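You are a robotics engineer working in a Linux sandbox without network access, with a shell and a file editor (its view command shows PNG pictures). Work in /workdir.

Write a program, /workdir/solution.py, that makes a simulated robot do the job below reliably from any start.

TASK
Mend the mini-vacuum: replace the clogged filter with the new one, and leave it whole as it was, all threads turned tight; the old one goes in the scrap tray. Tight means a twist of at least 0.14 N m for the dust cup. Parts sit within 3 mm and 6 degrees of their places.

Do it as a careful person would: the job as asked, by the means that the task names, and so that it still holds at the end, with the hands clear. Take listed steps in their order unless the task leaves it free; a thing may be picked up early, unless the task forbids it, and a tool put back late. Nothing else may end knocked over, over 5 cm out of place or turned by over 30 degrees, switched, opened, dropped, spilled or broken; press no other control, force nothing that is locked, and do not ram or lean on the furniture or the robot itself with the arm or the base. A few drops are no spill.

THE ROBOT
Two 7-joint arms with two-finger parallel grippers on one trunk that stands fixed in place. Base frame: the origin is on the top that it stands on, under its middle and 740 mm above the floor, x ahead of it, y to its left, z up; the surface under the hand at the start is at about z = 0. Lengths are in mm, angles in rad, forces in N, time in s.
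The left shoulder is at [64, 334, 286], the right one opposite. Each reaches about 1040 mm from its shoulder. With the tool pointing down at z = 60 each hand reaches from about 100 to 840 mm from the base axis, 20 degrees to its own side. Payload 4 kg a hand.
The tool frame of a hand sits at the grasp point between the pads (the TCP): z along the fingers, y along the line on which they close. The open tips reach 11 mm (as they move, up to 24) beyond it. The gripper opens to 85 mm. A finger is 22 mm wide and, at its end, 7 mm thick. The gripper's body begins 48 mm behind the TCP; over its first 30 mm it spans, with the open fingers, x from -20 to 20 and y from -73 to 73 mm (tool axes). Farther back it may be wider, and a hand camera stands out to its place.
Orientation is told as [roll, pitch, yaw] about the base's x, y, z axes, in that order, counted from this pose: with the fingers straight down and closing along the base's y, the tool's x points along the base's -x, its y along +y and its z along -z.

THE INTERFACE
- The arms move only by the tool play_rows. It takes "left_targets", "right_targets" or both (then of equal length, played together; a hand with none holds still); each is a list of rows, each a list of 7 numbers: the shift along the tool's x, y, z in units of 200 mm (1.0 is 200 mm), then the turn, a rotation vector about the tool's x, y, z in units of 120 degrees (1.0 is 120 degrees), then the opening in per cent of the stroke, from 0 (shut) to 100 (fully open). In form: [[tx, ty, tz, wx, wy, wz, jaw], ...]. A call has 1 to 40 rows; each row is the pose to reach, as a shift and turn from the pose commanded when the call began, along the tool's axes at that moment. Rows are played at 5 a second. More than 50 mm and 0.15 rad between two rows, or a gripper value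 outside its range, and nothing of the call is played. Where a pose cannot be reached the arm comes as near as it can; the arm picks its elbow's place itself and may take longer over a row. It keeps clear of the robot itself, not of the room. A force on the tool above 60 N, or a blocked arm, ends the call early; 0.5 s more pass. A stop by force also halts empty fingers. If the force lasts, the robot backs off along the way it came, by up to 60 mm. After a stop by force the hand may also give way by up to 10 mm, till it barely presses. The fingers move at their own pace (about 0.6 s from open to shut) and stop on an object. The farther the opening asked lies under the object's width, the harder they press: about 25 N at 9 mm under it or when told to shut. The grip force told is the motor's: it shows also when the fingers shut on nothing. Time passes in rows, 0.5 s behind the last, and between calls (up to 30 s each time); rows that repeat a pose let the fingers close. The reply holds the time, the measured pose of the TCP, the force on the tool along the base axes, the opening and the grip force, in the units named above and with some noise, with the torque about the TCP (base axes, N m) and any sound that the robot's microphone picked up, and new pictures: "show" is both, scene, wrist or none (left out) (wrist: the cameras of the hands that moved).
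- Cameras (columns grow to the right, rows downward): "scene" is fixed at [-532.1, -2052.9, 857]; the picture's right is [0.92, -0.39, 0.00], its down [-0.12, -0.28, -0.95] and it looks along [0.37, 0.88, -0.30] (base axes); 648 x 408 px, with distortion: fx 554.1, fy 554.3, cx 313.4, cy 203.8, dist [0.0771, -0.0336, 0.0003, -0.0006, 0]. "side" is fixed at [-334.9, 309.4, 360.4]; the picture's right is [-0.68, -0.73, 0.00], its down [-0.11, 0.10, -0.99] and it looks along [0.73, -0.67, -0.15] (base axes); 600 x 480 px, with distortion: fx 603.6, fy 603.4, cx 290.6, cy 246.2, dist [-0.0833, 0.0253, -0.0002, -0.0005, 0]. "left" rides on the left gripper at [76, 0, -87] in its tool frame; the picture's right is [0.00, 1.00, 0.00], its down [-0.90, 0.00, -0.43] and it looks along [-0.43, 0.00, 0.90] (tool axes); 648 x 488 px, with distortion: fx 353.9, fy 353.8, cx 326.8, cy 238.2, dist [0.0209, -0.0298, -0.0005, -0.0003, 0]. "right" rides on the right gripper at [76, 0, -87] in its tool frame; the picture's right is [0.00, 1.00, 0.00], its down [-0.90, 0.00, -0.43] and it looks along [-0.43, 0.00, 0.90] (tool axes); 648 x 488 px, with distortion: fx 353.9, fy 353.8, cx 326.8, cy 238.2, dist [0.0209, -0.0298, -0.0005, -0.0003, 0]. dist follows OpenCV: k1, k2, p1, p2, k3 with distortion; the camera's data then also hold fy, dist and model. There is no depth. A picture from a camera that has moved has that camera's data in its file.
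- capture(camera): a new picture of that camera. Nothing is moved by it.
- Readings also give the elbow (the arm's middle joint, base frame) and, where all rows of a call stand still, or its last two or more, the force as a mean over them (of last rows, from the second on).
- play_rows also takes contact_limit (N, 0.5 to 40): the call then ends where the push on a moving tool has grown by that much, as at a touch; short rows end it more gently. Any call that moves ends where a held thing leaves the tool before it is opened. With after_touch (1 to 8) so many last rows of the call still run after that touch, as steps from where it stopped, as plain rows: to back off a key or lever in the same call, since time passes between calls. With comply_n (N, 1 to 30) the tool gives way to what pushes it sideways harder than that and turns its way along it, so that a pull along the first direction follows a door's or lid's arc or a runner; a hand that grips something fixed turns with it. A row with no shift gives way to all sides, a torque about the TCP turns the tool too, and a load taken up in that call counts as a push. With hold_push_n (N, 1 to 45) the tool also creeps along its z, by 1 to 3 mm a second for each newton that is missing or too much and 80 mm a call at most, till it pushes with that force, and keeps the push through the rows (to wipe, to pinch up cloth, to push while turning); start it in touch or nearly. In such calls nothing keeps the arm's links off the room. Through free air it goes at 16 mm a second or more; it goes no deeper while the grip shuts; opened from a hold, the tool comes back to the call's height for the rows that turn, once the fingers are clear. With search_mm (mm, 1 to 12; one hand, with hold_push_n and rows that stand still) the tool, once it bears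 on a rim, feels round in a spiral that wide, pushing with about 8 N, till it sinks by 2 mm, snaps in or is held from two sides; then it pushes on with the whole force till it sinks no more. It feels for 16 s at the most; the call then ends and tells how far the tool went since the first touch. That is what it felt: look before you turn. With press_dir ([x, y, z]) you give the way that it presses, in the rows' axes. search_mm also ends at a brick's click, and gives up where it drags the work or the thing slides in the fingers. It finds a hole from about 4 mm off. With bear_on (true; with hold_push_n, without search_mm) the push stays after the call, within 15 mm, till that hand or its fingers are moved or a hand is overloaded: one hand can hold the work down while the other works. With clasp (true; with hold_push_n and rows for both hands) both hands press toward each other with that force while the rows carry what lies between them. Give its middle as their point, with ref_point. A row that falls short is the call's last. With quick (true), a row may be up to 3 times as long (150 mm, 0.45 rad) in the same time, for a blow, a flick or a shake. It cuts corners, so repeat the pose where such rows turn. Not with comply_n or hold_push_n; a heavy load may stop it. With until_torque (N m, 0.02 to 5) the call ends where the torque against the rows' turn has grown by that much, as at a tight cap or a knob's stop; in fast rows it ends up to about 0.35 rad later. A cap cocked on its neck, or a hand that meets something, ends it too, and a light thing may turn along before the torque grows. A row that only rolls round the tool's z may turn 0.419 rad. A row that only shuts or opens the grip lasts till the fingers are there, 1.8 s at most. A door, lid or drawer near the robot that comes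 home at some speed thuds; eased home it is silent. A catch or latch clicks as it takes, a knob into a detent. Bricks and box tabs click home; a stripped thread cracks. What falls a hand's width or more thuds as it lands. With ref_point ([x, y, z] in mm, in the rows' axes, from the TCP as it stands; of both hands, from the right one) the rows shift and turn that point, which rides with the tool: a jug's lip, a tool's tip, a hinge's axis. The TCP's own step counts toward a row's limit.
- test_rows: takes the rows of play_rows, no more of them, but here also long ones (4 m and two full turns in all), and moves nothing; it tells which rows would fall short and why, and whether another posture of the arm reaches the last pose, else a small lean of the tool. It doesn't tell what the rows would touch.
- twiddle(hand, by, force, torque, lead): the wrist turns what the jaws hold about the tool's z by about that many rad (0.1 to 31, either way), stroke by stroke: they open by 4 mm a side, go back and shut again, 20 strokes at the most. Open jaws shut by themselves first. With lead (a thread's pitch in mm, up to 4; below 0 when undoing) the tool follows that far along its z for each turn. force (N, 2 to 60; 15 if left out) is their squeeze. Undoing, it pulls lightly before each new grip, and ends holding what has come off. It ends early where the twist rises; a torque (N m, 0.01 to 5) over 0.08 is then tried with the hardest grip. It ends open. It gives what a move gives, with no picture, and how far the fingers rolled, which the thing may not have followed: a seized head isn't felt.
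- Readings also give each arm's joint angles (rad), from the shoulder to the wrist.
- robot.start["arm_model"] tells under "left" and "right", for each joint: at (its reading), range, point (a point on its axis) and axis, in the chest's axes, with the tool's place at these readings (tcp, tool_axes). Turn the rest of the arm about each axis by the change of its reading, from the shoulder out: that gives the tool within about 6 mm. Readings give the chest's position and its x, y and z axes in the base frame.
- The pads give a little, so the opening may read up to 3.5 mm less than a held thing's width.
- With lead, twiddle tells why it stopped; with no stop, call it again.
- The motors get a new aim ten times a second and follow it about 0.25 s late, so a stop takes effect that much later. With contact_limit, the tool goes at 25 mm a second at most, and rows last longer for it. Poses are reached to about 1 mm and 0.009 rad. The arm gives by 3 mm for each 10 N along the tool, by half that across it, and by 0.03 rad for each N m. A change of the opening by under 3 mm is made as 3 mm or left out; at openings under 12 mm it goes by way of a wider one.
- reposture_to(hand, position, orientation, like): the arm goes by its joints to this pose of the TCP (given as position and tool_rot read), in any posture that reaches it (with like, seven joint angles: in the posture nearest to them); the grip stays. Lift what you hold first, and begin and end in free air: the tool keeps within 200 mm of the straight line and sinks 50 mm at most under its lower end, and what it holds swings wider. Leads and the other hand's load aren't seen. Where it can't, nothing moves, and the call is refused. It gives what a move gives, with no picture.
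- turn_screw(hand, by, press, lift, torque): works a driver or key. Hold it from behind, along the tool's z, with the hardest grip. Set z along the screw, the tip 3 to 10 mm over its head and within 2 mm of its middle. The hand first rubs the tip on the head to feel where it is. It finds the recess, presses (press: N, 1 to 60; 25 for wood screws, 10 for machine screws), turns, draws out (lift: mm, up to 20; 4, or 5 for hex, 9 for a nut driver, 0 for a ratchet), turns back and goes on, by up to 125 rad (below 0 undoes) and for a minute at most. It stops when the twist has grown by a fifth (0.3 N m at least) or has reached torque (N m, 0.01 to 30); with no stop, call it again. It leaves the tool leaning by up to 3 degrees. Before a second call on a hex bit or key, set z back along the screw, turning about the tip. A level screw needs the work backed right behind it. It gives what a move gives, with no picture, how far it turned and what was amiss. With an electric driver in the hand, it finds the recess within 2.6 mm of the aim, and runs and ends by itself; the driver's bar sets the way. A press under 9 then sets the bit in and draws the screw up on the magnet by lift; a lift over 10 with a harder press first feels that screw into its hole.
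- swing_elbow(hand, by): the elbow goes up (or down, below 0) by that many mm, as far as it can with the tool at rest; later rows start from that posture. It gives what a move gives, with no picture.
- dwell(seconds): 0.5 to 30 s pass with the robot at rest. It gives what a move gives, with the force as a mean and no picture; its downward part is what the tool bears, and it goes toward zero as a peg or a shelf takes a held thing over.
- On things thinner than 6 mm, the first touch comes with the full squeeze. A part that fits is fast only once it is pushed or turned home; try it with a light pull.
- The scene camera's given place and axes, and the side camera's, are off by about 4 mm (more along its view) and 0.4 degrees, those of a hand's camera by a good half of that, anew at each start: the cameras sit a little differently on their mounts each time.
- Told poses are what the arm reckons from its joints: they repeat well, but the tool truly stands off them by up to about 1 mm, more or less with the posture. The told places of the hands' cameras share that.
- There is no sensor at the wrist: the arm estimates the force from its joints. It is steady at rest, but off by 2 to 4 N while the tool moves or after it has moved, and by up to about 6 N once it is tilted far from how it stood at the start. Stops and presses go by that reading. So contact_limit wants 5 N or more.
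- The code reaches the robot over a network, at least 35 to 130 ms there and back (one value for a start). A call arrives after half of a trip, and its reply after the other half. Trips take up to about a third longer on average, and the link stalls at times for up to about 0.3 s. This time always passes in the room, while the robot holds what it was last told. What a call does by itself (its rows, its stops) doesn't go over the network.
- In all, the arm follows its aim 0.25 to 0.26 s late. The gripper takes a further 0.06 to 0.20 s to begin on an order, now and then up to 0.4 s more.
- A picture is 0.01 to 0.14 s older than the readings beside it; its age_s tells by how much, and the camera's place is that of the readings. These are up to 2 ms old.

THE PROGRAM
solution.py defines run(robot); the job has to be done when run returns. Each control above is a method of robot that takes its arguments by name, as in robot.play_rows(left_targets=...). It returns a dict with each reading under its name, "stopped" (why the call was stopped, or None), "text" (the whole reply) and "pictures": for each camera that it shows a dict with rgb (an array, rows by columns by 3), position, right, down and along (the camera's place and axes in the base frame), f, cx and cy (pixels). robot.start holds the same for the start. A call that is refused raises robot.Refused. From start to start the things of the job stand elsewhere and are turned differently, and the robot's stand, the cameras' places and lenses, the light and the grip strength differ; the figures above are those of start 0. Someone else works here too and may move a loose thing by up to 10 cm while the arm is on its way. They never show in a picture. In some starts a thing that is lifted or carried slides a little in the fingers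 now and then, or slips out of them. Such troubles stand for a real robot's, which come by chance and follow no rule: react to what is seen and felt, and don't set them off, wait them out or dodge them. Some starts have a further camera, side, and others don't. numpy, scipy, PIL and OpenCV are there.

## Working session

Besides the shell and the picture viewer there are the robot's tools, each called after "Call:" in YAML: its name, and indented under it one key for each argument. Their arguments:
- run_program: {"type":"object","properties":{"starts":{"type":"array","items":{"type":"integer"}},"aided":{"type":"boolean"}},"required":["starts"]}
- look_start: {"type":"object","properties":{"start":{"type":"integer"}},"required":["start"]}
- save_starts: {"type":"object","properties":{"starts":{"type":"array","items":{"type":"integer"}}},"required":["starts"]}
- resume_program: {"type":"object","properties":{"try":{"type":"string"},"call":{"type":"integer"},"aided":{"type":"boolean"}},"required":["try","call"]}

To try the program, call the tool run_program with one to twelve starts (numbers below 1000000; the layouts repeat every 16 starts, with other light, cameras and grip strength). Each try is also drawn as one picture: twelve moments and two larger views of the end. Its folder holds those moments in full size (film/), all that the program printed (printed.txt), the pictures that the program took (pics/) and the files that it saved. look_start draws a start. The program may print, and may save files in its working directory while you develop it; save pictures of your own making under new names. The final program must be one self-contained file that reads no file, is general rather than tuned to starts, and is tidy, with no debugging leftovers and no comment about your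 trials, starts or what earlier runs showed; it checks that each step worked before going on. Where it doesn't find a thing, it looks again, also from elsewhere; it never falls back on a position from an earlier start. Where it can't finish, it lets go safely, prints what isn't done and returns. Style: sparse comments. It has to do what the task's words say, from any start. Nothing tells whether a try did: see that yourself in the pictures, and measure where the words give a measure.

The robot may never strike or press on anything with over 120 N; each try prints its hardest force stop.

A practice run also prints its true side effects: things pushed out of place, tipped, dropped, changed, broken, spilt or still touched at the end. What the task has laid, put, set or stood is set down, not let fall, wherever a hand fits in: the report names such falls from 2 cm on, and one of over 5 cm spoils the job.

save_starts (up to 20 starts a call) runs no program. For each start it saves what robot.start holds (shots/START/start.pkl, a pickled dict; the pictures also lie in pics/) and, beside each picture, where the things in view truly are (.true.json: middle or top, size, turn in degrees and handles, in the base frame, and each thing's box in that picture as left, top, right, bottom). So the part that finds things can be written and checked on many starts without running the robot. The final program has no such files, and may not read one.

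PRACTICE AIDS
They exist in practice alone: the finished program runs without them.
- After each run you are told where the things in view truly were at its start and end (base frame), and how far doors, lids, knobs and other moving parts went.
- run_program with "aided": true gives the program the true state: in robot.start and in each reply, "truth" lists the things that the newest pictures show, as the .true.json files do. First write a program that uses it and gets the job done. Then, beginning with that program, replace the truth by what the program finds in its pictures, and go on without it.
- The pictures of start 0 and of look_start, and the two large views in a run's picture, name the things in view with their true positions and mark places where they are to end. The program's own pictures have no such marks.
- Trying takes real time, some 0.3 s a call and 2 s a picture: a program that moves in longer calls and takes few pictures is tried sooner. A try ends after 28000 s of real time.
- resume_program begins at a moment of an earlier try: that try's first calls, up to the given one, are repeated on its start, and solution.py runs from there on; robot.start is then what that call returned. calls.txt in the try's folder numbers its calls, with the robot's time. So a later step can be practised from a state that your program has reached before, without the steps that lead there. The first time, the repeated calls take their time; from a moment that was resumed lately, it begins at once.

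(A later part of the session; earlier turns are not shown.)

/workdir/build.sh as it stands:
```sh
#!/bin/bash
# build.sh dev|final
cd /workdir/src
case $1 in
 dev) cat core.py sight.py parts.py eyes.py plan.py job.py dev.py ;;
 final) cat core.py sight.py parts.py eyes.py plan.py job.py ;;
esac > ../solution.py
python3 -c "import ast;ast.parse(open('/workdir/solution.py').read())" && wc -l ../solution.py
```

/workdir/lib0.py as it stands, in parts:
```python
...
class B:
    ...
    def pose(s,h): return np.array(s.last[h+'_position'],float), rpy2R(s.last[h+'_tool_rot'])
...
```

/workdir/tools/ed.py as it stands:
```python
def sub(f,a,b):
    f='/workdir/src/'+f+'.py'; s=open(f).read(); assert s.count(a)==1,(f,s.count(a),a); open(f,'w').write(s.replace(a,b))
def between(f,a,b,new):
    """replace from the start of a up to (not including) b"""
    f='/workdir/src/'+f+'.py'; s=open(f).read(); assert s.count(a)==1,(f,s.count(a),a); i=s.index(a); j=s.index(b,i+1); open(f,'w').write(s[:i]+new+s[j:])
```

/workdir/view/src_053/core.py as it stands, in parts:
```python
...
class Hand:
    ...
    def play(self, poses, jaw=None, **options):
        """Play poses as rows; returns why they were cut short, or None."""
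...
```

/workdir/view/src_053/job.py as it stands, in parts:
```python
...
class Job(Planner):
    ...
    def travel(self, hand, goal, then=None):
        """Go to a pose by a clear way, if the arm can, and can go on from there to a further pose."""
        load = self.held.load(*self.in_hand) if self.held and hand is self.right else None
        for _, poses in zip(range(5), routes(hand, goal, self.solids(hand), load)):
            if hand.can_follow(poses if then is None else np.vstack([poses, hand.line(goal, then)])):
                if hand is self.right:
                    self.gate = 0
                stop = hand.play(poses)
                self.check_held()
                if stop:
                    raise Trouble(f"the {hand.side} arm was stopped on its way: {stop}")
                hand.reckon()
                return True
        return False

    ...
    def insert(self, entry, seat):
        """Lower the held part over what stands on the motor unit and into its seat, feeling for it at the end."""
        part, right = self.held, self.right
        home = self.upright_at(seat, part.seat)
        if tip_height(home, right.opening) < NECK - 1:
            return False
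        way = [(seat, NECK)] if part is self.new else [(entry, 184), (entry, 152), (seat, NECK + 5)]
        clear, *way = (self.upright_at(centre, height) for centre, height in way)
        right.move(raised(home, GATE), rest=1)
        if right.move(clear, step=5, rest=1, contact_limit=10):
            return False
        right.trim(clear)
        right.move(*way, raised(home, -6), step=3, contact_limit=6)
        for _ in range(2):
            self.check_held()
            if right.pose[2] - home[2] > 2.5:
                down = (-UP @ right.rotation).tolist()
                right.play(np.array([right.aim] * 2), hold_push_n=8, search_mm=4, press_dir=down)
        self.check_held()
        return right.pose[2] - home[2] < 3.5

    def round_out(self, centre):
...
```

View /workdir/view/a.png

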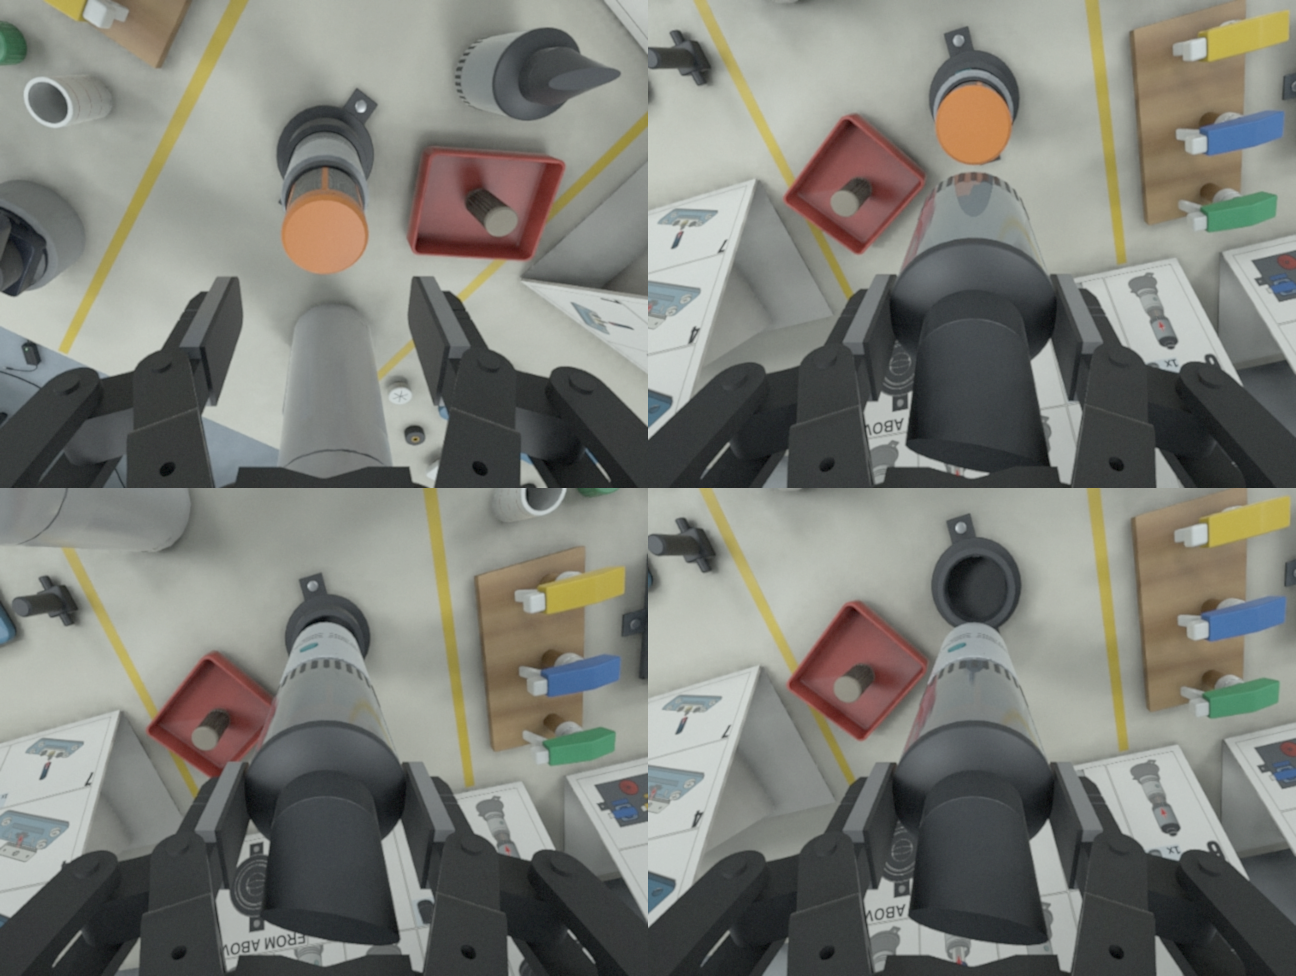

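```bash
cd /workdir && python3 - <<'EOF'
import sys; sys.path.insert(0,'tools')
from ed import *
sub('job','''        return right.pose[2] - home[2] < 3.5
''','''        # A cup that has reached the neck may have caught its thread; lifted, it would take the motor unit along.
        return right.pose[2] - home[2] < (15 if part is self.cup else 3.5)
''')
sub('job','''                if hand is self.right:
                    self.gate = 0
                stop = hand.play(poses)
''','''                stop = hand.play(poses)
                if hand is self.right:
                    self.gate = hand.aim[2] + 50 if stop else 0
''')
EOF
for s in 543 549 551; do echo == $s; n=$(grep -n "Trying" runs/053_start$s/log.txt | head -1 | cut -d: -f1); sed -n "$((n-7)),$((n+1))p" runs/053_start$s/log.txt | cut -c1-200; grep "find " runs/053_start$s/log.txt | tail -1; done; grep -n "insert\b.*False\|swing" runs/053_*/log.txt | cut -c1-150 | head
```

```text
== 543
   seat 0.73 281.9 -200.4 0.0 0.0
147 t264 R  round_out<slip_over p[281.1 -200.9 215.6] r[0.00 0.02 -2.62] F[-1.4 0.3 2.5] o20.3 ff25.7 q7 0.0
148 t266 R  round_out<slip_over p[281.5 -200.7 207.8] r[0.00 0.02 -2.62] F[-1.3 -0.2 6.3] o20.3 ff25.5 q7 -0.0
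149 t268 R  round_out<slip_over p[281.5 -200.7 207.8] r[0.00 0.02 -2.62] F[-0.5 0.7 2.4] o33.6 ff2.3 q7 -0.0
150 t270 R  round_out<slip_over p[281.5 -200.9 204.2] r[0.00 0.02 -2.62] F[-1.4 -0.3 2.0] o32.5 ff0.0 q7 -0.0
151 t271 R  grip<round_out p[281.5 -200.9 204.2] r[0.00 0.02 -2.62] F[-1.4 -0.4 2.0] o0.0 ff18.7 q7 -0.0
   insert None None off None
Trying again: the foam sleeve slipped out of the fingers.
152 t273 R  grip<recover p[281.5 -201.0 204.1] r[0.00 0.02 -2.62] F[-1.4 -0.3 1.9] o52.8 ff0.1 q7 -0.0
   find foam sleeve True stand at[282.2 -201.2 118.0]
== 549
   locate new filter 0.94 stand at[280.9 -200.1 110.0]
131 t240 R  travel<go_above p[220.6 -104.5 122.2] r[-0.00 -0.00 -1.78] F[-1.1 1.8 0.0] o53.3 ff0.0 q7 0.2 head pan, tilt: [-0.73, 1.098]
132 PIC#32 approach<grasp 
   locate foam sleeve 1.21 table at[220.6 -103.9 0.0]
133 t243 R  approach<grasp p[220.6 -104.5 78.9] r[-0.00 -0.00 -1.78] F[1.2 1.0 0.5] o53.3 ff0.1 q7 0.1 head pan, tilt: [-0.73, 1.098]
134 PIC#33 approach<grasp 
   locate foam sleeve 0.05 None at[220.6 -103.9 0.0]
Trying again: the foam sleeve is not where it was.
135 t244 R  grip<recover p[220.7 -104.3 79.3] r[-0.00 -0.00 -1.78] F[1.1 1.0 0.6] o53.3 ff0.1 q7 0.1 head pan, tilt: [-0.73, 1.098]
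   find foam sleeve True table at[151.0 -100.2 0.0]
== 551
   locate new filter 1.00 stand at[280.3 -299.9 110.0]
130 t235 R  travel<go_above p[317.0 -203.9 122.8] r[0.00 0.01 -1.36] F[-0.8 0.4 0.6] o53.3 ff0.1 q7 1.2
131 PIC#32 approach<grasp 
   locate foam sleeve 1.23 table at[318.6 -204.1 0.0]
132 t238 R  approach<grasp p[318.6 -204.0 80.5] r[0.00 0.01 -1.36] F[-1.1 -0.8 0.4] o53.3 ff0.1 q7 1.2
133 PIC#33 approach<grasp 
   locate foam sleeve 0.06 None at[318.6 -204.1 0.0]
Trying again: the foam sleeve is not where it was.
134 t239 R  grip<recover p[318.6 -204.0 80.7] r[0.00 0.01 -1.36] F[-1.0 -0.8 0.4] o53.3 ff0.0 q7 1.2
   find foam sleeve True table at[405.3 -178.8 0.0]
runs/053_start547/log.txt:230:   insert dust cup False off 0.4 0.2 5.9
```

```bash
cd /workdir && ./build.sh dev
```

```text
1827 ../solution.py
```

Call:
run_program:
  starts: [547,552,553,554,555,556,557,558,559,560,561,562]

```text
start 547: the program ran to its end; ended at 471 s after 229 calls; force stops 0; side effects: none; picture: runs/054_start547/film.png
truly, at the start (base frame, mm): vacuum motor unit middle [230.0, -200.0, 69.0], turned -90.0 degrees; new filter middle [155.0, -143.0, 30.0], turned 159.0 degrees; dust cup middle [230.0, -200.0, 168.0], turned -90.0 degrees; crevice nozzle middle [230.0, -200.0, 227.0], turned -90.0 degrees; scrap top [279.0, -344.0, 4.0], turned -59.0 degrees; green spray head middle [385.0, 9.0, 56.0], turned -90.0 degrees; light switch rocker middle [685.0, -650.0, 453.0], turned to 7.0 degrees (shut -7.0, open 7.0); mophead leaflet middle [339.0, -660.0, 133.0], turned -90.0 degrees; blue spray head middle [310.0, 9.0, 56.0], turned -90.0 degrees; vacuum leaflet middle [556.0, -226.0, 133.0], turned -92.0 degrees; yellow spray head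 middle [235.0, 9.0, 56.0], turned -90.0 degrees; peg board middle [310.0, 5.0, 26.0], turned -90.0 degrees; scrap tray middle [279.0, -344.0, 15.0], turned -59.0 degrees; sprayer leaflet middle [569.0, 250.0, 133.0], turned -90.0 degrees
truly, at the end (base frame, mm): vacuum motor unit middle [229.0, -200.0, 69.0], turned -91.0 degrees; new filter middle [230.0, -200.0, 140.0], turned 93.0 degrees; dust cup middle [229.0, -200.0, 168.0], turned -92.0 degrees; crevice nozzle middle [229.0, -200.0, 227.0], turned -92.0 degrees; clogged filter middle [280.0, -342.0, 34.0], turned -120.0 degrees; scrap top [279.0, -344.0, 4.0], turned -59.0 degrees; sprayer leaflet middle [569.0, 250.0, 133.0], turned -90.0 degrees; scrap tray middle [279.0, -344.0, 15.0], turned -59.0 degrees; swivel post middle [120.0, -450.0, 28.0], turned 0.0 degrees; yellow spray head middle [235.0, 9.0, 56.0], turned -90.0 degrees; blue spray head middle [310.0, 9.0, 56.0], turned -90.0 degrees; green spray head middle [385.0, 9.0, 56.0], turned -90.0 degrees; cloth gripper middle [40.0, -450.0, 8.0], turned -90.0 degrees
truly, parts that move: light switch rocker turns from -7 (shut) to 7 (open) degrees: 7 at the start, 7 to 7 on the way, 7 at the end
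calls 229 sim 471 real 877 cpu 29  Done:

start 552: the program ran to its end; ended at 420 s after 233 calls; force stops 0; side effects: none; picture: runs/054_start552/film.png
truly, at the start (base frame, mm): vacuum motor unit middle [230.0, -200.0, 69.0], turned -90.0 degrees; new filter middle [335.0, -217.0, 30.0], turned 131.0 degrees; dust cup middle [230.0, -200.0, 168.0], turned -90.0 degrees; crevice nozzle middle [230.0, -200.0, 227.0], turned -90.0 degrees; scrap top [249.0, -347.0, 4.0], turned -158.0 degrees; green spray head middle [385.0, 9.0, 56.0], turned -90.0 degrees; light switch rocker middle [685.0, -650.0, 453.0], turned to 7.0 degrees (shut -7.0, open 7.0); blue spray head middle [310.0, 9.0, 56.0], turned -90.0 degrees; vacuum leaflet middle [561.0, -213.0, 133.0], turned -90.0 degrees; yellow spray head middle [235.0, 9.0, 56.0], turned -90.0 degrees; mophead leaflet middle [339.0, -660.0, 133.0], turned -90.0 degrees; peg board middle [310.0, 5.0, 26.0], turned -90.0 degrees; sprayer leaflet middle [569.0, 250.0, 133.0], turned -90.0 degrees; scrap tray middle [249.0, -347.0, 15.0], turned -158.0 degrees
truly, at the end (base frame, mm): vacuum motor unit middle [230.0, -200.0, 69.0], turned -90.0 degrees; new filter middle [231.0, -200.0, 140.0], turned 156.0 degrees; dust cup middle [230.0, -200.0, 168.0], turned -90.0 degrees; crevice nozzle middle [230.0, -200.0, 227.0], turned -90.0 degrees; clogged filter middle [248.0, -347.0, 34.0], turned -101.0 degrees; scrap top [249.0, -347.0, 4.0], turned -158.0 degrees; sprayer leaflet middle [569.0, 250.0, 133.0], turned -90.0 degrees; yellow spray head middle [235.0, 9.0, 56.0], turned -90.0 degrees; dosing cup middle [155.0, -5.0, 28.0], turned -90.0 degrees; blue spray head middle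 [310.0, 9.0, 56.0], turned -90.0 degrees; scrap tray middle [249.0, -347.0, 15.0], turned -158.0 degrees; green spray head middle [385.0, 9.0, 56.0], turned -90.0 degrees; green screw collar middle [155.0, 70.0, 18.0], turned -90.0 degrees; peg board middle [310.0, 5.0, 26.0], turned -90.0 degrees
truly, parts that move: light switch rocker turns from -7 (shut) to 7 (open) degrees: 7 at the start, 7 to 7 on the way, 7 at the end
calls 233 sim 419 real 805 cpu 32  Done:

start 553: the program ran to its end; ended at 403 s after 226 calls; force stops 0; side effects: none; picture: runs/054_start553/film.png
truly, at the start (base frame, mm): vacuum motor unit middle [230.0, -200.0, 69.0], turned -90.0 degrees; new filter middle [309.0, -181.0, 30.0], turned -3.0 degrees; dust cup middle [230.0, -200.0, 168.0], turned -90.0 degrees; crevice nozzle middle [230.0, -200.0, 227.0], turned -90.0 degrees; scrap top [278.0, -350.0, 4.0], turned -124.0 degrees; green spray head middle [385.0, 9.0, 56.0], turned -90.0 degrees; blue spray head middle [310.0, 9.0, 56.0], turned -90.0 degrees; vacuum leaflet middle [546.0, -221.0, 133.0], turned -91.0 degrees; yellow spray head middle [235.0, 9.0, 56.0], turned -90.0 degrees; light switch rocker middle [685.0, -650.0, 453.0], turned to 7.0 degrees (shut -7.0, open 7.0); peg board middle [310.0, 5.0, 26.0], turned -90.0 degrees; scrap tray middle [278.0, -350.0, 15.0], turned -124.0 degrees; mophead leaflet middle [339.0, -660.0, 133.0], turned -90.0 degrees; sprayer leaflet middle [569.0, 250.0, 133.0], turned -90.0 degrees
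truly, at the end (base frame, mm): vacuum motor unit middle [230.0, -201.0, 69.0], turned -89.0 degrees; new filter middle [230.0, -201.0, 140.0], turned -21.0 degrees; dust cup middle [230.0, -201.0, 168.0], turned -88.0 degrees; crevice nozzle middle [230.0, -201.0, 227.0], turned -88.0 degrees; clogged filter middle [278.0, -349.0, 34.0], turned -137.0 degrees; scrap top [278.0, -350.0, 4.0], turned -124.0 degrees; sprayer leaflet middle [569.0, 250.0, 133.0], turned -90.0 degrees; yellow spray head middle [235.0, 9.0, 56.0], turned -90.0 degrees; dosing cup middle [155.0, -5.0, 28.0], turned -90.0 degrees; blue spray head middle [310.0, 9.0, 56.0], turned -90.0 degrees; scrap tray middle [278.0, -350.0, 15.0], turned -124.0 degrees; green spray head middle [385.0, 9.0, 56.0], turned -90.0 degrees; green screw collar middle [155.0, 70.0, 18.0], turned -90.0 degrees; peg board middle [310.0, 5.0, 26.0], turned -90.0 degrees; swivel post middle [120.0, -450.0, 28.0], turned 0.0 degrees
truly, parts that move: light switch rocker turns from -7 (shut) to 7 (open) degrees: 7 at the start, 7 to 7 on the way, 7 at the end
calls 226 sim 402 real 725 cpu 31  Done:

start 554: the program ran to its end; ended at 436 s after 230 calls; force stops 0; side effects: none; picture: runs/054_start554/film.png
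truly, at the start (base frame, mm): vacuum motor unit middle [330.0, -300.0, 69.0], turned -90.0 degrees; new filter middle [331.0, -404.0, 30.0], turned 163.0 degrees; dust cup middle [330.0, -300.0, 168.0], turned -90.0 degrees; crevice nozzle middle [330.0, -300.0, 227.0], turned -90.0 degrees; scrap top [183.0, -433.0, 4.0], turned -106.0 degrees; blue spray head middle [410.0, -91.0, 56.0], turned -90.0 degrees; yellow spray head middle [335.0, -91.0, 56.0], turned -90.0 degrees; green spray head middle [485.0, -91.0, 56.0], turned -90.0 degrees; mophead leaflet middle [439.0, -760.0, 133.0], turned -90.0 degrees; swivel post middle [220.0, -550.0, 28.0], turned 0.0 degrees; vacuum leaflet middle [649.0, -313.0, 133.0], turned -96.0 degrees; scrap tray middle [183.0, -433.0, 15.0], turned -106.0 degrees; green screw collar middle [255.0, -30.0, 18.0], turned -90.0 degrees; peg board middle [410.0, -95.0, 26.0], turned -90.0 degrees
truly, at the end (base frame, mm): vacuum motor unit middle [330.0, -299.0, 69.0], turned -92.0 degrees; new filter middle [329.0, -299.0, 140.0], turned -145.0 degrees; dust cup middle [330.0, -299.0, 168.0], turned -91.0 degrees; crevice nozzle middle [330.0, -299.0, 227.0], turned -91.0 degrees; clogged filter middle [183.0, -435.0, 34.0], turned -132.0 degrees; scrap top [183.0, -433.0, 4.0], turned -106.0 degrees; yellow spray head middle [335.0, -91.0, 56.0], turned -90.0 degrees; blue spray head middle [410.0, -91.0, 56.0], turned -90.0 degrees; dosing cup middle [255.0, -105.0, 28.0], turned -90.0 degrees; sprayer leaflet middle [669.0, 150.0, 133.0], turned -90.0 degrees; green spray head middle [485.0, -91.0, 56.0], turned -90.0 degrees; green screw collar middle [255.0, -30.0, 18.0], turned -90.0 degrees; peg board middle [410.0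, -95.0, 26.0], turned -90.0 degrees; scrap tray middle [183.0, -433.0, 15.0], turned -106.0 degrees; yellow bottle middle [500.0, 360.0, 61.0], turned -90.0 degrees; green bottle middle [420.0, 360.0, 61.0], turned -90.0 degrees
calls 230 sim 436 real 774 cpu 31  Done:

start 555: the program ran to its end; ended at 431 s after 227 calls; force stops 0; side effects: none; picture: runs/054_start555/film.png
truly, at the start (base frame, mm): vacuum motor unit middle [330.0, -250.0, 69.0], turned -90.0 degrees; new filter middle [172.0, -246.0, 30.0], turned 139.0 degrees; dust cup middle [330.0, -250.0, 168.0], turned -90.0 degrees; crevice nozzle middle [330.0, -250.0, 227.0], turned -90.0 degrees; scrap top [283.0, -381.0, 4.0], turned -100.0 degrees; blue spray head middle [410.0, -41.0, 56.0], turned -90.0 degrees; yellow spray head middle [335.0, -41.0, 56.0], turned -90.0 degrees; green spray head middle [485.0, -41.0, 56.0], turned -90.0 degrees; swivel post middle [220.0, -500.0, 28.0], turned 0.0 degrees; mophead leaflet middle [439.0, -710.0, 133.0], turned -90.0 degrees; scrap tray middle [283.0, -381.0, 15.0], turned -100.0 degrees; peg board middle [410.0, -45.0, 26.0], turned -90.0 degrees; dosing cup middle [255.0, -55.0, 28.0], turned -90.0 degrees; cloth gripper middle [140.0, -500.0, 8.0], turned -90.0 degrees; green screw collar middle [255.0, 20.0, 18.0], turned -90.0 degrees
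truly, at the end (base frame, mm): vacuum motor unit middle [329.0, -250.0, 69.0], turned -88.0 degrees; new filter middle [329.0, -250.0, 140.0], turned 119.0 degrees; dust cup middle [329.0, -250.0, 168.0], turned -90.0 degrees; crevice nozzle middle [329.0, -250.0, 227.0], turned -90.0 degrees; clogged filter middle [284.0, -380.0, 34.0], turned -120.0 degrees; scrap top [283.0, -381.0, 4.0], turned -100.0 degrees; yellow spray head middle [335.0, -41.0, 56.0], turned -90.0 degrees; sprayer leaflet middle [669.0, 200.0, 133.0], turned -90.0 degrees; blue spray head middle [410.0, -41.0, 56.0], turned -90.0 degrees; dosing cup middle [255.0, -55.0, 28.0], turned -90.0 degrees; scrap tray middle [283.0, -381.0, 15.0], turned -100.0 degrees; green spray head middle [485.0, -41.0, 56.0], turned -90.0 degrees; green screw collar middle [255.0, 20.0, 18.0], turned -90.0 degrees; peg board middle [410.0, -45.0, 26.0], turned -90.0 degrees; yellow bottle middle [500.0, 410.0, 61.0], turned -90.0 degrees
calls 227 sim 431 real 785 cpu 33  Done:

start 556: the program ran to its end; ended at 438 s after 245 calls; force stops 0; side effects: none; picture: runs/054_start556/film.png
truly, at the start (base frame, mm): vacuum motor unit middle [330.0, -200.0, 69.0], turned -90.0 degrees; new filter middle [189.0, -360.0, 30.0], turned -156.0 degrees; dust cup middle [330.0, -200.0, 168.0], turned -90.0 degrees; crevice nozzle middle [330.0, -200.0, 227.0], turned -90.0 degrees; scrap top [299.0, -335.0, 4.0], turned -98.0 degrees; mophead leaflet middle [439.0, -660.0, 133.0], turned -90.0 degrees; blue spray head middle [410.0, 9.0, 56.0], turned -90.0 degrees; yellow spray head middle [335.0, 9.0, 56.0], turned -90.0 degrees; green spray head middle [485.0, 9.0, 56.0], turned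 -90.0 degrees; swivel post middle [220.0, -450.0, 28.0], turned 0.0 degrees; scrap tray middle [299.0, -335.0, 15.0], turned -98.0 degrees; mop frame middle [190.0, -645.0, 24.0], turned -90.0 degrees; dosing cup middle [255.0, -5.0, 28.0], turned -90.0 degrees; peg board middle [410.0, 5.0, 26.0], turned -90.0 degrees; cloth gripper middle [140.0, -450.0, 8.0], turned -90.0 degrees
truly, at the end (base frame, mm): vacuum motor unit middle [330.0, -199.0, 69.0], turned -94.0 degrees; new filter middle [330.0, -199.0, 140.0], turned -122.0 degrees; dust cup middle [330.0, -199.0, 168.0], turned -93.0 degrees; crevice nozzle middle [330.0, -199.0, 227.0], turned -93.0 degrees; clogged filter middle [314.0, -336.0, 34.0], turned -134.0 degrees; scrap top [299.0, -335.0, 4.0], turned -98.0 degrees; yellow spray head middle [335.0, 9.0, 56.0], turned -90.0 degrees; sprayer leaflet middle [669.0, 250.0, 133.0], turned -90.0 degrees; dosing cup middle [255.0, -5.0, 28.0], turned -90.0 degrees; blue spray head middle [410.0, 9.0, 56.0], turned -90.0 degrees; scrap tray middle [299.0, -335.0, 15.0], turned -98.0 degrees; green spray head middle [485.0, 9.0, 56.0], turned -90.0 degrees; green screw collar middle [255.0, 70.0, 18.0], turned -90.0 degrees; peg board middle [410.0, 5.0, 26.0], turned -90.0 degrees
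calls 245 sim 438 real 797 cpu 47  the foam sleeve is not where it was. | Done:

start 557: the program ran to its end; ended at 467 s after 233 calls; force stops 0; side effects: none; picture: runs/054_start557/film.png
truly, at the start (base frame, mm): vacuum motor unit middle [280.0, -250.0, 69.0], turned -90.0 degrees; new filter middle [340.0, -195.0, 30.0], turned -22.0 degrees; dust cup middle [280.0, -250.0, 168.0], turned -90.0 degrees; crevice nozzle middle [280.0, -250.0, 227.0], turned -90.0 degrees; scrap top [411.0, -343.0, 4.0], turned -88.0 degrees; blue spray head middle [360.0, -41.0, 56.0], turned -90.0 degrees; green spray head middle [435.0, -41.0, 56.0], turned -90.0 degrees; yellow spray head middle [285.0, -41.0, 56.0], turned -90.0 degrees; mophead leaflet middle [389.0, -710.0, 133.0], turned -90.0 degrees; swivel post middle [170.0, -500.0, 28.0], turned 0.0 degrees; scrap tray middle [411.0, -343.0, 15.0], turned -88.0 degrees; peg board middle [360.0, -45.0, 26.0], turned -90.0 degrees; dosing cup middle [205.0, -55.0, 28.0], turned -90.0 degrees
truly, at the end (base frame, mm): vacuum motor unit middle [279.0, -250.0, 69.0], turned -90.0 degrees; new filter middle [279.0, -250.0, 140.0], turned -6.0 degrees; mesh shroud middle [278.0, -251.0, 148.0], turned -104.0 degrees; dust cup middle [190.0, -439.0, 28.0], turned -72.0 degrees; crevice nozzle middle [135.0, -457.0, 28.0], turned -72.0 degrees; clogged filter middle [412.0, -340.0, 34.0], turned -125.0 degrees; scrap top [411.0, -343.0, 4.0], turned -88.0 degrees; sprayer leaflet middle [619.0, 200.0, 133.0], turned -90.0 degrees; swivel post middle [170.0, -500.0, 28.0], turned 0.0 degrees; cloth gripper middle [90.0, -500.0, 8.0], turned -90.0 degrees; scrap tray middle [411.0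, -343.0, 15.0], turned -88.0 degrees; cloth gripper middle [15.0, -500.0, 8.0], turned -90.0 degrees; green spray head middle [435.0, -41.0, 56.0], turned -90.0 degrees
calls 233 sim 467 real 773 cpu 160  the hand cannot get at the dust cup. | the hand cannot get at the dust cup. | the hand cannot get at the dust cup. | the hand cannot get at the dust cup. | Stopped, because the hand cannot get at the dust cup.

start 558: the program ran to its end; ended at 429 s after 231 calls; force stops 0; side effects: none; picture: runs/054_start558/film.png
truly, at the start (base frame, mm): vacuum motor unit middle [230.0, -200.0, 69.0], turned -90.0 degrees; new filter middle [102.0, -176.0, 30.0], turned -139.0 degrees; dust cup middle [230.0, -200.0, 168.0], turned -90.0 degrees; crevice nozzle middle [230.0, -200.0, 227.0], turned -90.0 degrees; scrap top [254.0, -326.0, 4.0], turned 166.0 degrees; green spray head middle [385.0, 9.0, 56.0], turned -90.0 degrees; blue spray head middle [310.0, 9.0, 56.0], turned -90.0 degrees; yellow spray head middle [235.0, 9.0, 56.0], turned -90.0 degrees; mophead leaflet middle [339.0, -660.0, 133.0], turned -90.0 degrees; peg board middle [310.0, 5.0, 26.0], turned -90.0 degrees; vacuum leaflet middle [558.0, -307.0, 133.0], turned -93.0 degrees; sprayer leaflet middle [569.0, 250.0, 133.0], turned -90.0 degrees
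truly, at the end (base frame, mm): vacuum motor unit middle [231.0, -199.0, 69.0], turned -91.0 degrees; new filter middle [231.0, -199.0, 140.0], turned 179.0 degrees; dust cup middle [231.0, -199.0, 168.0], turned -91.0 degrees; crevice nozzle middle [231.0, -199.0, 227.0], turned -91.0 degrees; clogged filter middle [255.0, -325.0, 34.0], turned -78.0 degrees; scrap top [254.0, -326.0, 4.0], turned 166.0 degrees; sprayer leaflet middle [569.0, 250.0, 133.0], turned -90.0 degrees; yellow spray head middle [235.0, 9.0, 56.0], turned -90.0 degrees; dosing cup middle [155.0, -5.0, 28.0], turned -90.0 degrees; blue spray head middle [310.0, 9.0, 56.0], turned -90.0 degrees; scrap tray middle [254.0, -326.0, 15.0], turned 166.0 degrees; green spray head middle [385.0, 9.0, 56.0], turned -90.0 degrees; green screw collar middle [155.0, 70.0, 18.0], turned -90.0 degrees; peg board middle [310.0, 5.0, 26.0], turned -90.0 degrees; swivel post middle [120.0, -450.0, 28.0], turned 0.0 degrees
calls 231 sim 429 real 781 cpu 34  Done:

start 559: the program ran to its end; ended at 448 s after 245 calls; force stops 0; side effects: none; picture: runs/054_start559/film.png
truly, at the start (base frame, mm): vacuum motor unit middle [280.0, -200.0, 69.0], turned -90.0 degrees; new filter middle [159.0, -286.0, 30.0], turned 150.0 degrees; dust cup middle [280.0, -200.0, 168.0], turned -90.0 degrees; crevice nozzle middle [280.0, -200.0, 227.0], turned -90.0 degrees; scrap top [376.0, -353.0, 4.0], turned -67.0 degrees; mophead leaflet middle [389.0, -660.0, 133.0], turned -90.0 degrees; blue spray head middle [360.0, 9.0, 56.0], turned -90.0 degrees; green spray head middle [435.0, 9.0, 56.0], turned -90.0 degrees; yellow spray head middle [285.0, 9.0, 56.0], turned -90.0 degrees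; peg board middle [360.0, 5.0, 26.0], turned -90.0 degrees; dosing cup middle [205.0, -5.0, 28.0], turned -90.0 degrees; vacuum leaflet middle [608.0, -228.0, 133.0], turned -90.0 degrees; scrap tray middle [376.0, -353.0, 15.0], turned -67.0 degrees; swivel post middle [170.0, -450.0, 28.0], turned 0.0 degrees; green screw collar middle [205.0, 70.0, 18.0], turned -90.0 degrees; mop frame middle [140.0, -645.0, 24.0], turned -90.0 degrees
truly, at the end (base frame, mm): vacuum motor unit middle [279.0, -200.0, 69.0], turned -92.0 degrees; new filter middle [280.0, -199.0, 140.0], turned -176.0 degrees; dust cup middle [279.0, -200.0, 168.0], turned -90.0 degrees; crevice nozzle middle [279.0, -200.0, 227.0], turned -90.0 degrees; clogged filter middle [378.0, -354.0, 34.0], turned -124.0 degrees; scrap top [376.0, -353.0, 4.0], turned -67.0 degrees; yellow spray head middle [285.0, 9.0, 56.0], turned -90.0 degrees; sprayer leaflet middle [619.0, 250.0, 133.0], turned -90.0 degrees; dosing cup middle [205.0, -5.0, 28.0], turned -90.0 degrees; blue spray head middle [360.0, 9.0, 56.0], turned -90.0 degrees; green spray head middle [435.0, 9.0, 56.0], turned -90.0 degrees; green screw collar middle [205.0, 70.0, 18.0], turned -90.0 degrees; peg board middle [360.0, 5.0, 26.0], turned -90.0 degrees; scrap tray middle [376.0, -353.0, 15.0], turned -67.0 degrees
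calls 245 sim 448 real 834 cpu 34  there is no clear way for the right hand. | Done:

start 560: the program ran to its end; ended at 410 s after 228 calls; force stops 0; side effects: none; picture: runs/054_start560/film.png
truly, at the start (base frame, mm): vacuum motor unit middle [230.0, -200.0, 69.0], turned -90.0 degrees; new filter middle [144.0, -363.0, 30.0], turned -21.0 degrees; dust cup middle [230.0, -200.0, 168.0], turned -90.0 degrees; crevice nozzle middle [230.0, -200.0, 227.0], turned -90.0 degrees; scrap top [274.0, -344.0, 4.0], turned -104.0 degrees; mophead leaflet middle [339.0, -660.0, 133.0], turned -90.0 degrees; green spray head middle [385.0, 9.0, 56.0], turned -90.0 degrees; blue spray head middle [310.0, 9.0, 56.0], turned -90.0 degrees; light switch rocker middle [685.0, -650.0, 453.0], turned to 7.0 degrees (shut -7.0, open 7.0); scrap tray middle [274.0, -344.0, 15.0], turned -104.0 degrees; yellow spray head middle [235.0, 9.0, 56.0], turned -90.0 degrees; vacuum leaflet middle [564.0, -239.0, 133.0], turned -90.0 degrees; peg board middle [310.0, 5.0, 26.0], turned -90.0 degrees; sprayer leaflet middle [569.0, 250.0, 133.0], turned -90.0 degrees
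truly, at the end (base frame, mm): vacuum motor unit middle [229.0, -201.0, 69.0], turned -90.0 degrees; new filter middle [229.0, -200.0, 140.0], turned 33.0 degrees; dust cup middle [229.0, -201.0, 168.0], turned -89.0 degrees; crevice nozzle middle [229.0, -201.0, 227.0], turned -89.0 degrees; clogged filter middle [276.0, -344.0, 34.0], turned -132.0 degrees; scrap top [274.0, -344.0, 4.0], turned -104.0 degrees; sprayer leaflet middle [569.0, 250.0, 133.0], turned -90.0 degrees; yellow spray head middle [235.0, 9.0, 56.0], turned -90.0 degrees; dosing cup middle [155.0, -5.0, 28.0], turned -90.0 degrees; blue spray head middle [310.0, 9.0, 56.0], turned -90.0 degrees; scrap tray middle [274.0, -344.0, 15.0], turned -104.0 degrees; green spray head middle [385.0, 9.0, 56.0], turned -90.0 degrees; green screw collar middle [155.0, 70.0, 18.0], turned -90.0 degrees; peg board middle [310.0, 5.0, 26.0], turned -90.0 degrees; swivel post middle [120.0, -450.0, 28.0], turned 0.0 degrees
truly, parts that move: light switch rocker turns from -7 (shut) to 7 (open) degrees: 7 at the start, 7 to 7 on the way, 7 at the end
calls 228 sim 410 real 755 cpu 31  Done:

start 561: the program ran to its end; ended at 410 s after 229 calls; force stops 0; side effects: none; picture: runs/054_start561/film.png
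truly, at the start (base frame, mm): vacuum motor unit middle [280.0, -200.0, 69.0], turned -90.0 degrees; new filter middle [310.0, -81.0, 30.0], turned -118.0 degrees; dust cup middle [280.0, -200.0, 168.0], turned -90.0 degrees; crevice nozzle middle [280.0, -200.0, 227.0], turned -90.0 degrees; scrap top [249.0, -329.0, 4.0], turned -89.0 degrees; mophead leaflet middle [389.0, -660.0, 133.0], turned -90.0 degrees; blue spray head middle [360.0, 9.0, 56.0], turned -90.0 degrees; green spray head middle [435.0, 9.0, 56.0], turned -90.0 degrees; yellow spray head middle [285.0, 9.0, 56.0], turned -90.0 degrees; swivel post middle [170.0, -450.0, 28.0], turned 0.0 degrees; light switch rocker middle [735.0, -650.0, 453.0], turned to 7.0 degrees (shut -7.0, open 7.0); scrap tray middle [249.0, -329.0, 15.0], turned -89.0 degrees; peg board middle [360.0, 5.0, 26.0], turned -90.0 degrees
truly, at the end (base frame, mm): vacuum motor unit middle [280.0, -200.0, 69.0], turned -92.0 degrees; new filter middle [280.0, -200.0, 140.0], turned 178.0 degrees; dust cup middle [280.0, -200.0, 168.0], turned -87.0 degrees; crevice nozzle middle [280.0, -200.0, 227.0], turned -87.0 degrees; clogged filter middle [250.0, -328.0, 34.0], turned -96.0 degrees; scrap top [249.0, -329.0, 4.0], turned -89.0 degrees; yellow spray head middle [285.0, 9.0, 56.0], turned -90.0 degrees; sprayer leaflet middle [619.0, 250.0, 133.0], turned -90.0 degrees; dosing cup middle [205.0, -5.0, 28.0], turned -90.0 degrees; blue spray head middle [360.0, 9.0, 56.0], turned -90.0 degrees; scrap tray middle [249.0, -329.0, 15.0], turned -89.0 degrees; green spray head middle [435.0, 9.0, 56.0], turned -90.0 degrees; green screw collar middle [205.0, 70.0, 18.0], turned -90.0 degrees; peg board middle [360.0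, 5.0, 26.0], turned -90.0 degrees
truly, parts that move: light switch rocker turns from -7 (shut) to 7 (open) degrees: 7 at the start, 7 to 7 on the way, 7 at the end
calls 229 sim 410 real 784 cpu 33  Done:

start 562: the program ran to its end; ended at 466 s after 253 calls; force stops 0; side effects: none; picture: runs/054_start562/film.png
truly, at the start (base frame, mm): vacuum motor unit middle [230.0, -200.0, 69.0], turned -90.0 degrees; new filter middle [188.0, -133.0, 30.0], turned 31.0 degrees; dust cup middle [230.0, -200.0, 168.0], turned -90.0 degrees; crevice nozzle middle [230.0, -200.0, 227.0], turned -90.0 degrees; scrap top [229.0, -348.0, 4.0], turned -94.0 degrees; light switch rocker middle [685.0, -650.0, 453.0], turned to 7.0 degrees (shut -7.0, open 7.0); mophead leaflet middle [339.0, -660.0, 133.0], turned -90.0 degrees; green spray head middle [385.0, 9.0, 56.0], turned -90.0 degrees; blue spray head middle [310.0, 9.0, 56.0], turned -90.0 degrees; yellow spray head middle [235.0, 9.0, 56.0], turned -90.0 degrees; vacuum leaflet middle [560.0, -231.0, 133.0], turned -90.0 degrees; scrap tray middle [229.0, -348.0, 15.0], turned -94.0 degrees; peg board middle [310.0, 5.0, 26.0], turned -90.0 degrees
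truly, at the end (base frame, mm): vacuum motor unit middle [230.0, -200.0, 69.0], turned -90.0 degrees; new filter middle [230.0, -200.0, 140.0], turned -35.0 degrees; dust cup middle [230.0, -200.0, 168.0], turned -90.0 degrees; crevice nozzle middle [230.0, -200.0, 227.0], turned -90.0 degrees; clogged filter middle [230.0, -347.0, 34.0], turned -157.0 degrees; scrap top [229.0, -348.0, 4.0], turned -94.0 degrees; sprayer leaflet middle [569.0, 250.0, 133.0], turned -90.0 degrees; yellow spray head middle [235.0, 9.0, 56.0], turned -90.0 degrees; dosing cup middle [155.0, -5.0, 28.0], turned -90.0 degrees; blue spray head middle [310.0, 9.0, 56.0], turned -90.0 degrees; scrap tray middle [229.0, -348.0, 15.0], turned -94.0 degrees; green spray head middle [385.0, 9.0, 56.0], turned -90.0 degrees; green screw collar middle [155.0, 70.0, 18.0], turned -90.0 degrees; peg board middle [310.0, 5.0, 26.0], turned -90.0 degrees; swivel post middle [120.0, -450.0, 28.0], turned 0.0 degrees
truly, parts that move: light switch rocker turns from -7 (shut) to 7 (open) degrees: 7 at the start, 7 to 7 on the way, 7 at the end
calls 253 sim 466 real 826 cpu 44  the foam sleeve is not where it was. | Done:
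```

```bash
cd /workdir; grep -n "insert dust" runs/054_start547/log.txt; for s in 557 559; do echo == $s; n=$(grep -n "Trying" runs/054_start$s/log.txt | head -1 | cut -d: -f1); sed -n "$((n-14)),$((n+22))p" runs/054_start$s/log.txt | grep -v "search\|PIC" | cut -c1-230; done
```

```text
226:   insert dust cup True off 1.0 0.6 0.4
== 557
   locate dust cup 0.67 stand at[279.5 -250.1 118.0]
35 t61 R  approach<grasp p[280.0 -249.7 202.9] r[0.01 0.00 0.94] F[-0.4 0.0 2.8] o74.0 ff0.0 q7 -2.5
36 t62 R  grip<grasp p[280.2 -249.7 203.3] r[0.00 0.00 0.95] F[0.7 -0.4 3.5] o55.5 ff28.0 q7 -2.5
37 t70 R  twist<unscrew p[280.3 -250.2 206.4] r[0.01 0.00 -0.09] F[0.3 -0.1 1.1] o55.5 ff27.5 q7 2.7
38 t71 R  grip<twist p[280.2 -250.2 206.3] r[0.01 0.00 -0.09] F[0.0 -0.6 1.5] o68.8 ff0.0 q7 2.7
39 t79 R  twist<unscrew p[280.0 -248.3 206.3] r[0.00 -0.01 0.79] F[-1.2 0.2 2.7] o68.8 ff0.1 q7 -2.7
40 t81 R  grip<twist p[280.2 -248.8 206.6] r[-0.00 -0.01 0.79] F[1.1 -2.2 4.2] o55.5 ff27.8 q7 -2.7
41 t88 R  twist<unscrew p[280.1 -249.9 209.3] r[0.00 -0.00 -0.44] F[0.9 -0.5 1.8] o55.5 ff28.0 q7 2.4
   twist 590 -> 590
42 t90 R  comes_free<unscrew p[280.6 -249.8 224.8] r[0.01 -0.00 -0.45] F[0.2 0.3 0.1] o55.5 ff27.3 q7 2.4
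43 t92 R  rise<unscrew p[279.7 -250.1 287.8] r[0.01 -0.00 -0.45] F[-0.4 -0.2 1.0] o55.5 ff27.7 q7 2.4
   held dust cup 0.58 0.65 0.54 0.55 in[-4.6 0.1 85.1] slant-4.1 hand at[284.1 -251.7 202.7] ax[-0.07 0.03 1.00]
46 t100 R  travel<go_above p[305.6 -416.4 319.4] r[0.00 0.07 1.29] F[-0.5 2.3 1.9] o39.5 ff0.0 q7 -1.6 heard: thud stopped in row 38 (right hand): the held thing left the tool
Trying again: the dust cup slipped out of the fingers.
47 t102 R  grip<recover p[305.6 -416.4 319.4] r[0.00 0.07 1.29] F[-0.9 2.2 1.6] o74.8 ff0.0 q7 -1.6
48 t103 R  rise<recover p[305.6 -416.2 369.7] r[0.00 0.07 1.29] F[1.5 0.2 2.4] o74.8 ff0.1 q7 -1.6
49 t104 L  grip<release_motor p[282.4 -242.8 103.8] r[0.00 1.36 1.22] F[-1.7 0.4 -1.4] o85.2 ff0.1 q7 -0.1
50 t106 L  release_motor<arrange p[296.2 -205.6 157.1] r[0.00 1.36 1.22] F[-0.6 -0.8 -1.8] o85.2 ff0.0 q7 -0.2
52 t111 L  travel<release_motor p[530.9 189.8 441.3] r[-0.02 1.36 2.77] F[-2.4 1.6 -1.1] o85.2 ff0.0 q7 -0.3
54 t113 R  travel<overview p[235.9 -365.8 379.5] r[-0.01 -0.01 0.78] F[-0.5 -1.1 0.9] o85.2 ff0.1 q7 -2.0
57 t116 R  travel<overview p[350.0 -366.5 379.3] r[0.00 -0.01 2.36] F[-0.2 0.2 -0.1] o85.2 ff0.0 q7 -0.6
60 t119 R  travel<overview p[349.7 -253.3 379.8] r[0.00 -0.00 -2.36] F[1.0 0.0 0.8] o85.2 ff0.0 q7 0.5
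63 t123 R  travel<overview p[236.1 -252.5 380.0] r[0.00 -0.00 -0.78] F[-1.2 0.3 2.4] o85.2 ff0.0 q7 2.1
   locate new filter 0.85 table at[340.5 -194.6 0.0]
   find dust cup True table at[239.5 -421.9 28.0] ax[-0.95 -0.31 0.00]
66 t152 R  travel<go_above p[280.6 -249.6 245.2] r[0.00 -0.35 -2.83] F[0.4 1.1 2.3] o61.2 ff0.1 q7 -0.1
== 559
   locate new filter 0.96 stand at[279.7 -199.7 110.0]
131 t240 R  travel<go_above p[218.8 -103.1 123.0] r[-0.00 -0.01 -1.78] F[-0.1 0.5 1.2] o53.7 ff0.0 q7 0.1
   locate foam sleeve 1.19 table at[219.9 -103.3 0.0]
133 t242 R  approach<grasp p[219.6 -103.9 79.7] r[-0.00 0.00 -1.78] F[-2.5 1.0 1.1] o53.7 ff0.1 q7 0.0
   locate foam sleeve 1.17 table at[219.5 -103.4 0.0]
135 t245 R  approach<grasp p[219.9 -103.6 37.9] r[-0.00 0.00 -1.78] F[-0.7 0.1 0.4] o53.7 ff0.1 q7 -0.1
136 t247 R  grip<grasp p[219.8 -103.6 37.7] r[-0.00 0.00 -1.78] F[-0.6 0.0 0.9] o20.0 ff28.4 q7 -0.1
137 t248 R  comes_free<lift p[219.4 -103.8 53.3] r[-0.00 0.00 -1.78] F[-0.8 -0.5 -0.2] o20.0 ff28.7 q7 -0.0
138 t250 R  rise<lift p[219.9 -104.1 122.7] r[-0.00 0.00 -1.78] F[-0.4 1.6 0.0] o20.0 ff28.0 q7 0.1
   held foam sleeve 0.64 0.81 in[-0.4 0.2 32.5] slant-0.9 hand at[220.0 -104.5 90.2] ax[0.00 0.02 1.00]
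Trying again: there is no clear way for the right hand.
141 t254 R  travel<go_above p[120.6 -47.9 117.2] r[-0.00 0.02 -2.82] F[-1.5 1.5 0.4] o20.0 ff29.3 q7 -1.4
   held foam sleeve 0.86 0.86 in[-0.5 0.2 32.7] slant-0.9 hand at[120.7 -48.0 84.5] ax[-0.00 -0.00 1.00]
143 t258 R  lower<put p[121.3 -47.3 44.8] r[-0.00 0.02 -2.83] F[0.0 1.0 0.5] o20.0 ff28.9 q7 -1.6
144 t260 R  lower<put p[121.1 -48.0 33.3] r[-0.00 0.02 -2.83] F[-1.0 0.4 1.2] o20.0 ff28.6 q7 -1.6 stopped in row 8 (right hand): TOUCH
   lower True off -0.1 -0.4 0.6
145 t262 R  grip<let_go p[121.2 -47.9 33.2] r[-0.00 0.02 -2.83] F[-1.1 0.7 0.6] o53.2 ff0.1 q7 -1.6
146 t264 R  rise<let_go p[121.1 -47.6 117.5] r[0.01 0.02 -2.83] F[-1.9 1.2 0.9] o53.2 ff0.0 q7 -1.4
   locate foam sleeve 1.20 table at[122.0 -47.5 0.0]
149 t266 R  travel<go_above p[122.0 -46.9 122.9] r[-0.00 0.00 -2.94] F[0.1 1.0 0.3] o53.2 ff0.0 q7 -1.4
   locate foam sleeve 1.21 table at[121.9 -47.7 0.0]
151 t268 R  approach<grasp p[122.4 -48.2 80.2] r[0.00 0.00 -2.93] F[-1.0 0.7 2.3] o53.2 ff0.0 q7 -1.5
   locate foam sleeve 1.20 table at[121.8 -47.9 0.0]
153 t271 R  approach<grasp p[121.7 -47.8 37.9] r[0.00 0.00 -2.94] F[-0.3 0.8 1.5] o53.2 ff0.0 q7 -1.6
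154 t273 R  grip<grasp p[121.8 -48.1 38.7] r[0.00 0.00 -2.93] F[-1.0 0.5 4.8] o20.9 ff26.0 q7 -1.6
155 t274 R  comes_free<lift p[121.8 -47.6 53.4] r[0.00 0.00 -2.93] F[-1.2 0.9 1.1] o20.9 ff24.7 q7 -1.6
156 t276 R  rise<lift p[121.9 -48.2 122.8] r[0.00 0.00 -2.94] F[-0.3 0.7 0.3] o20.9 ff25.2 q7 -1.4
   held foam sleeve 0.81 0.82 in[-0.7 0.2 39.0] slant-0.6 hand at[121.4 -48.6 83.8] ax[0.01 0.00 1.00]
```

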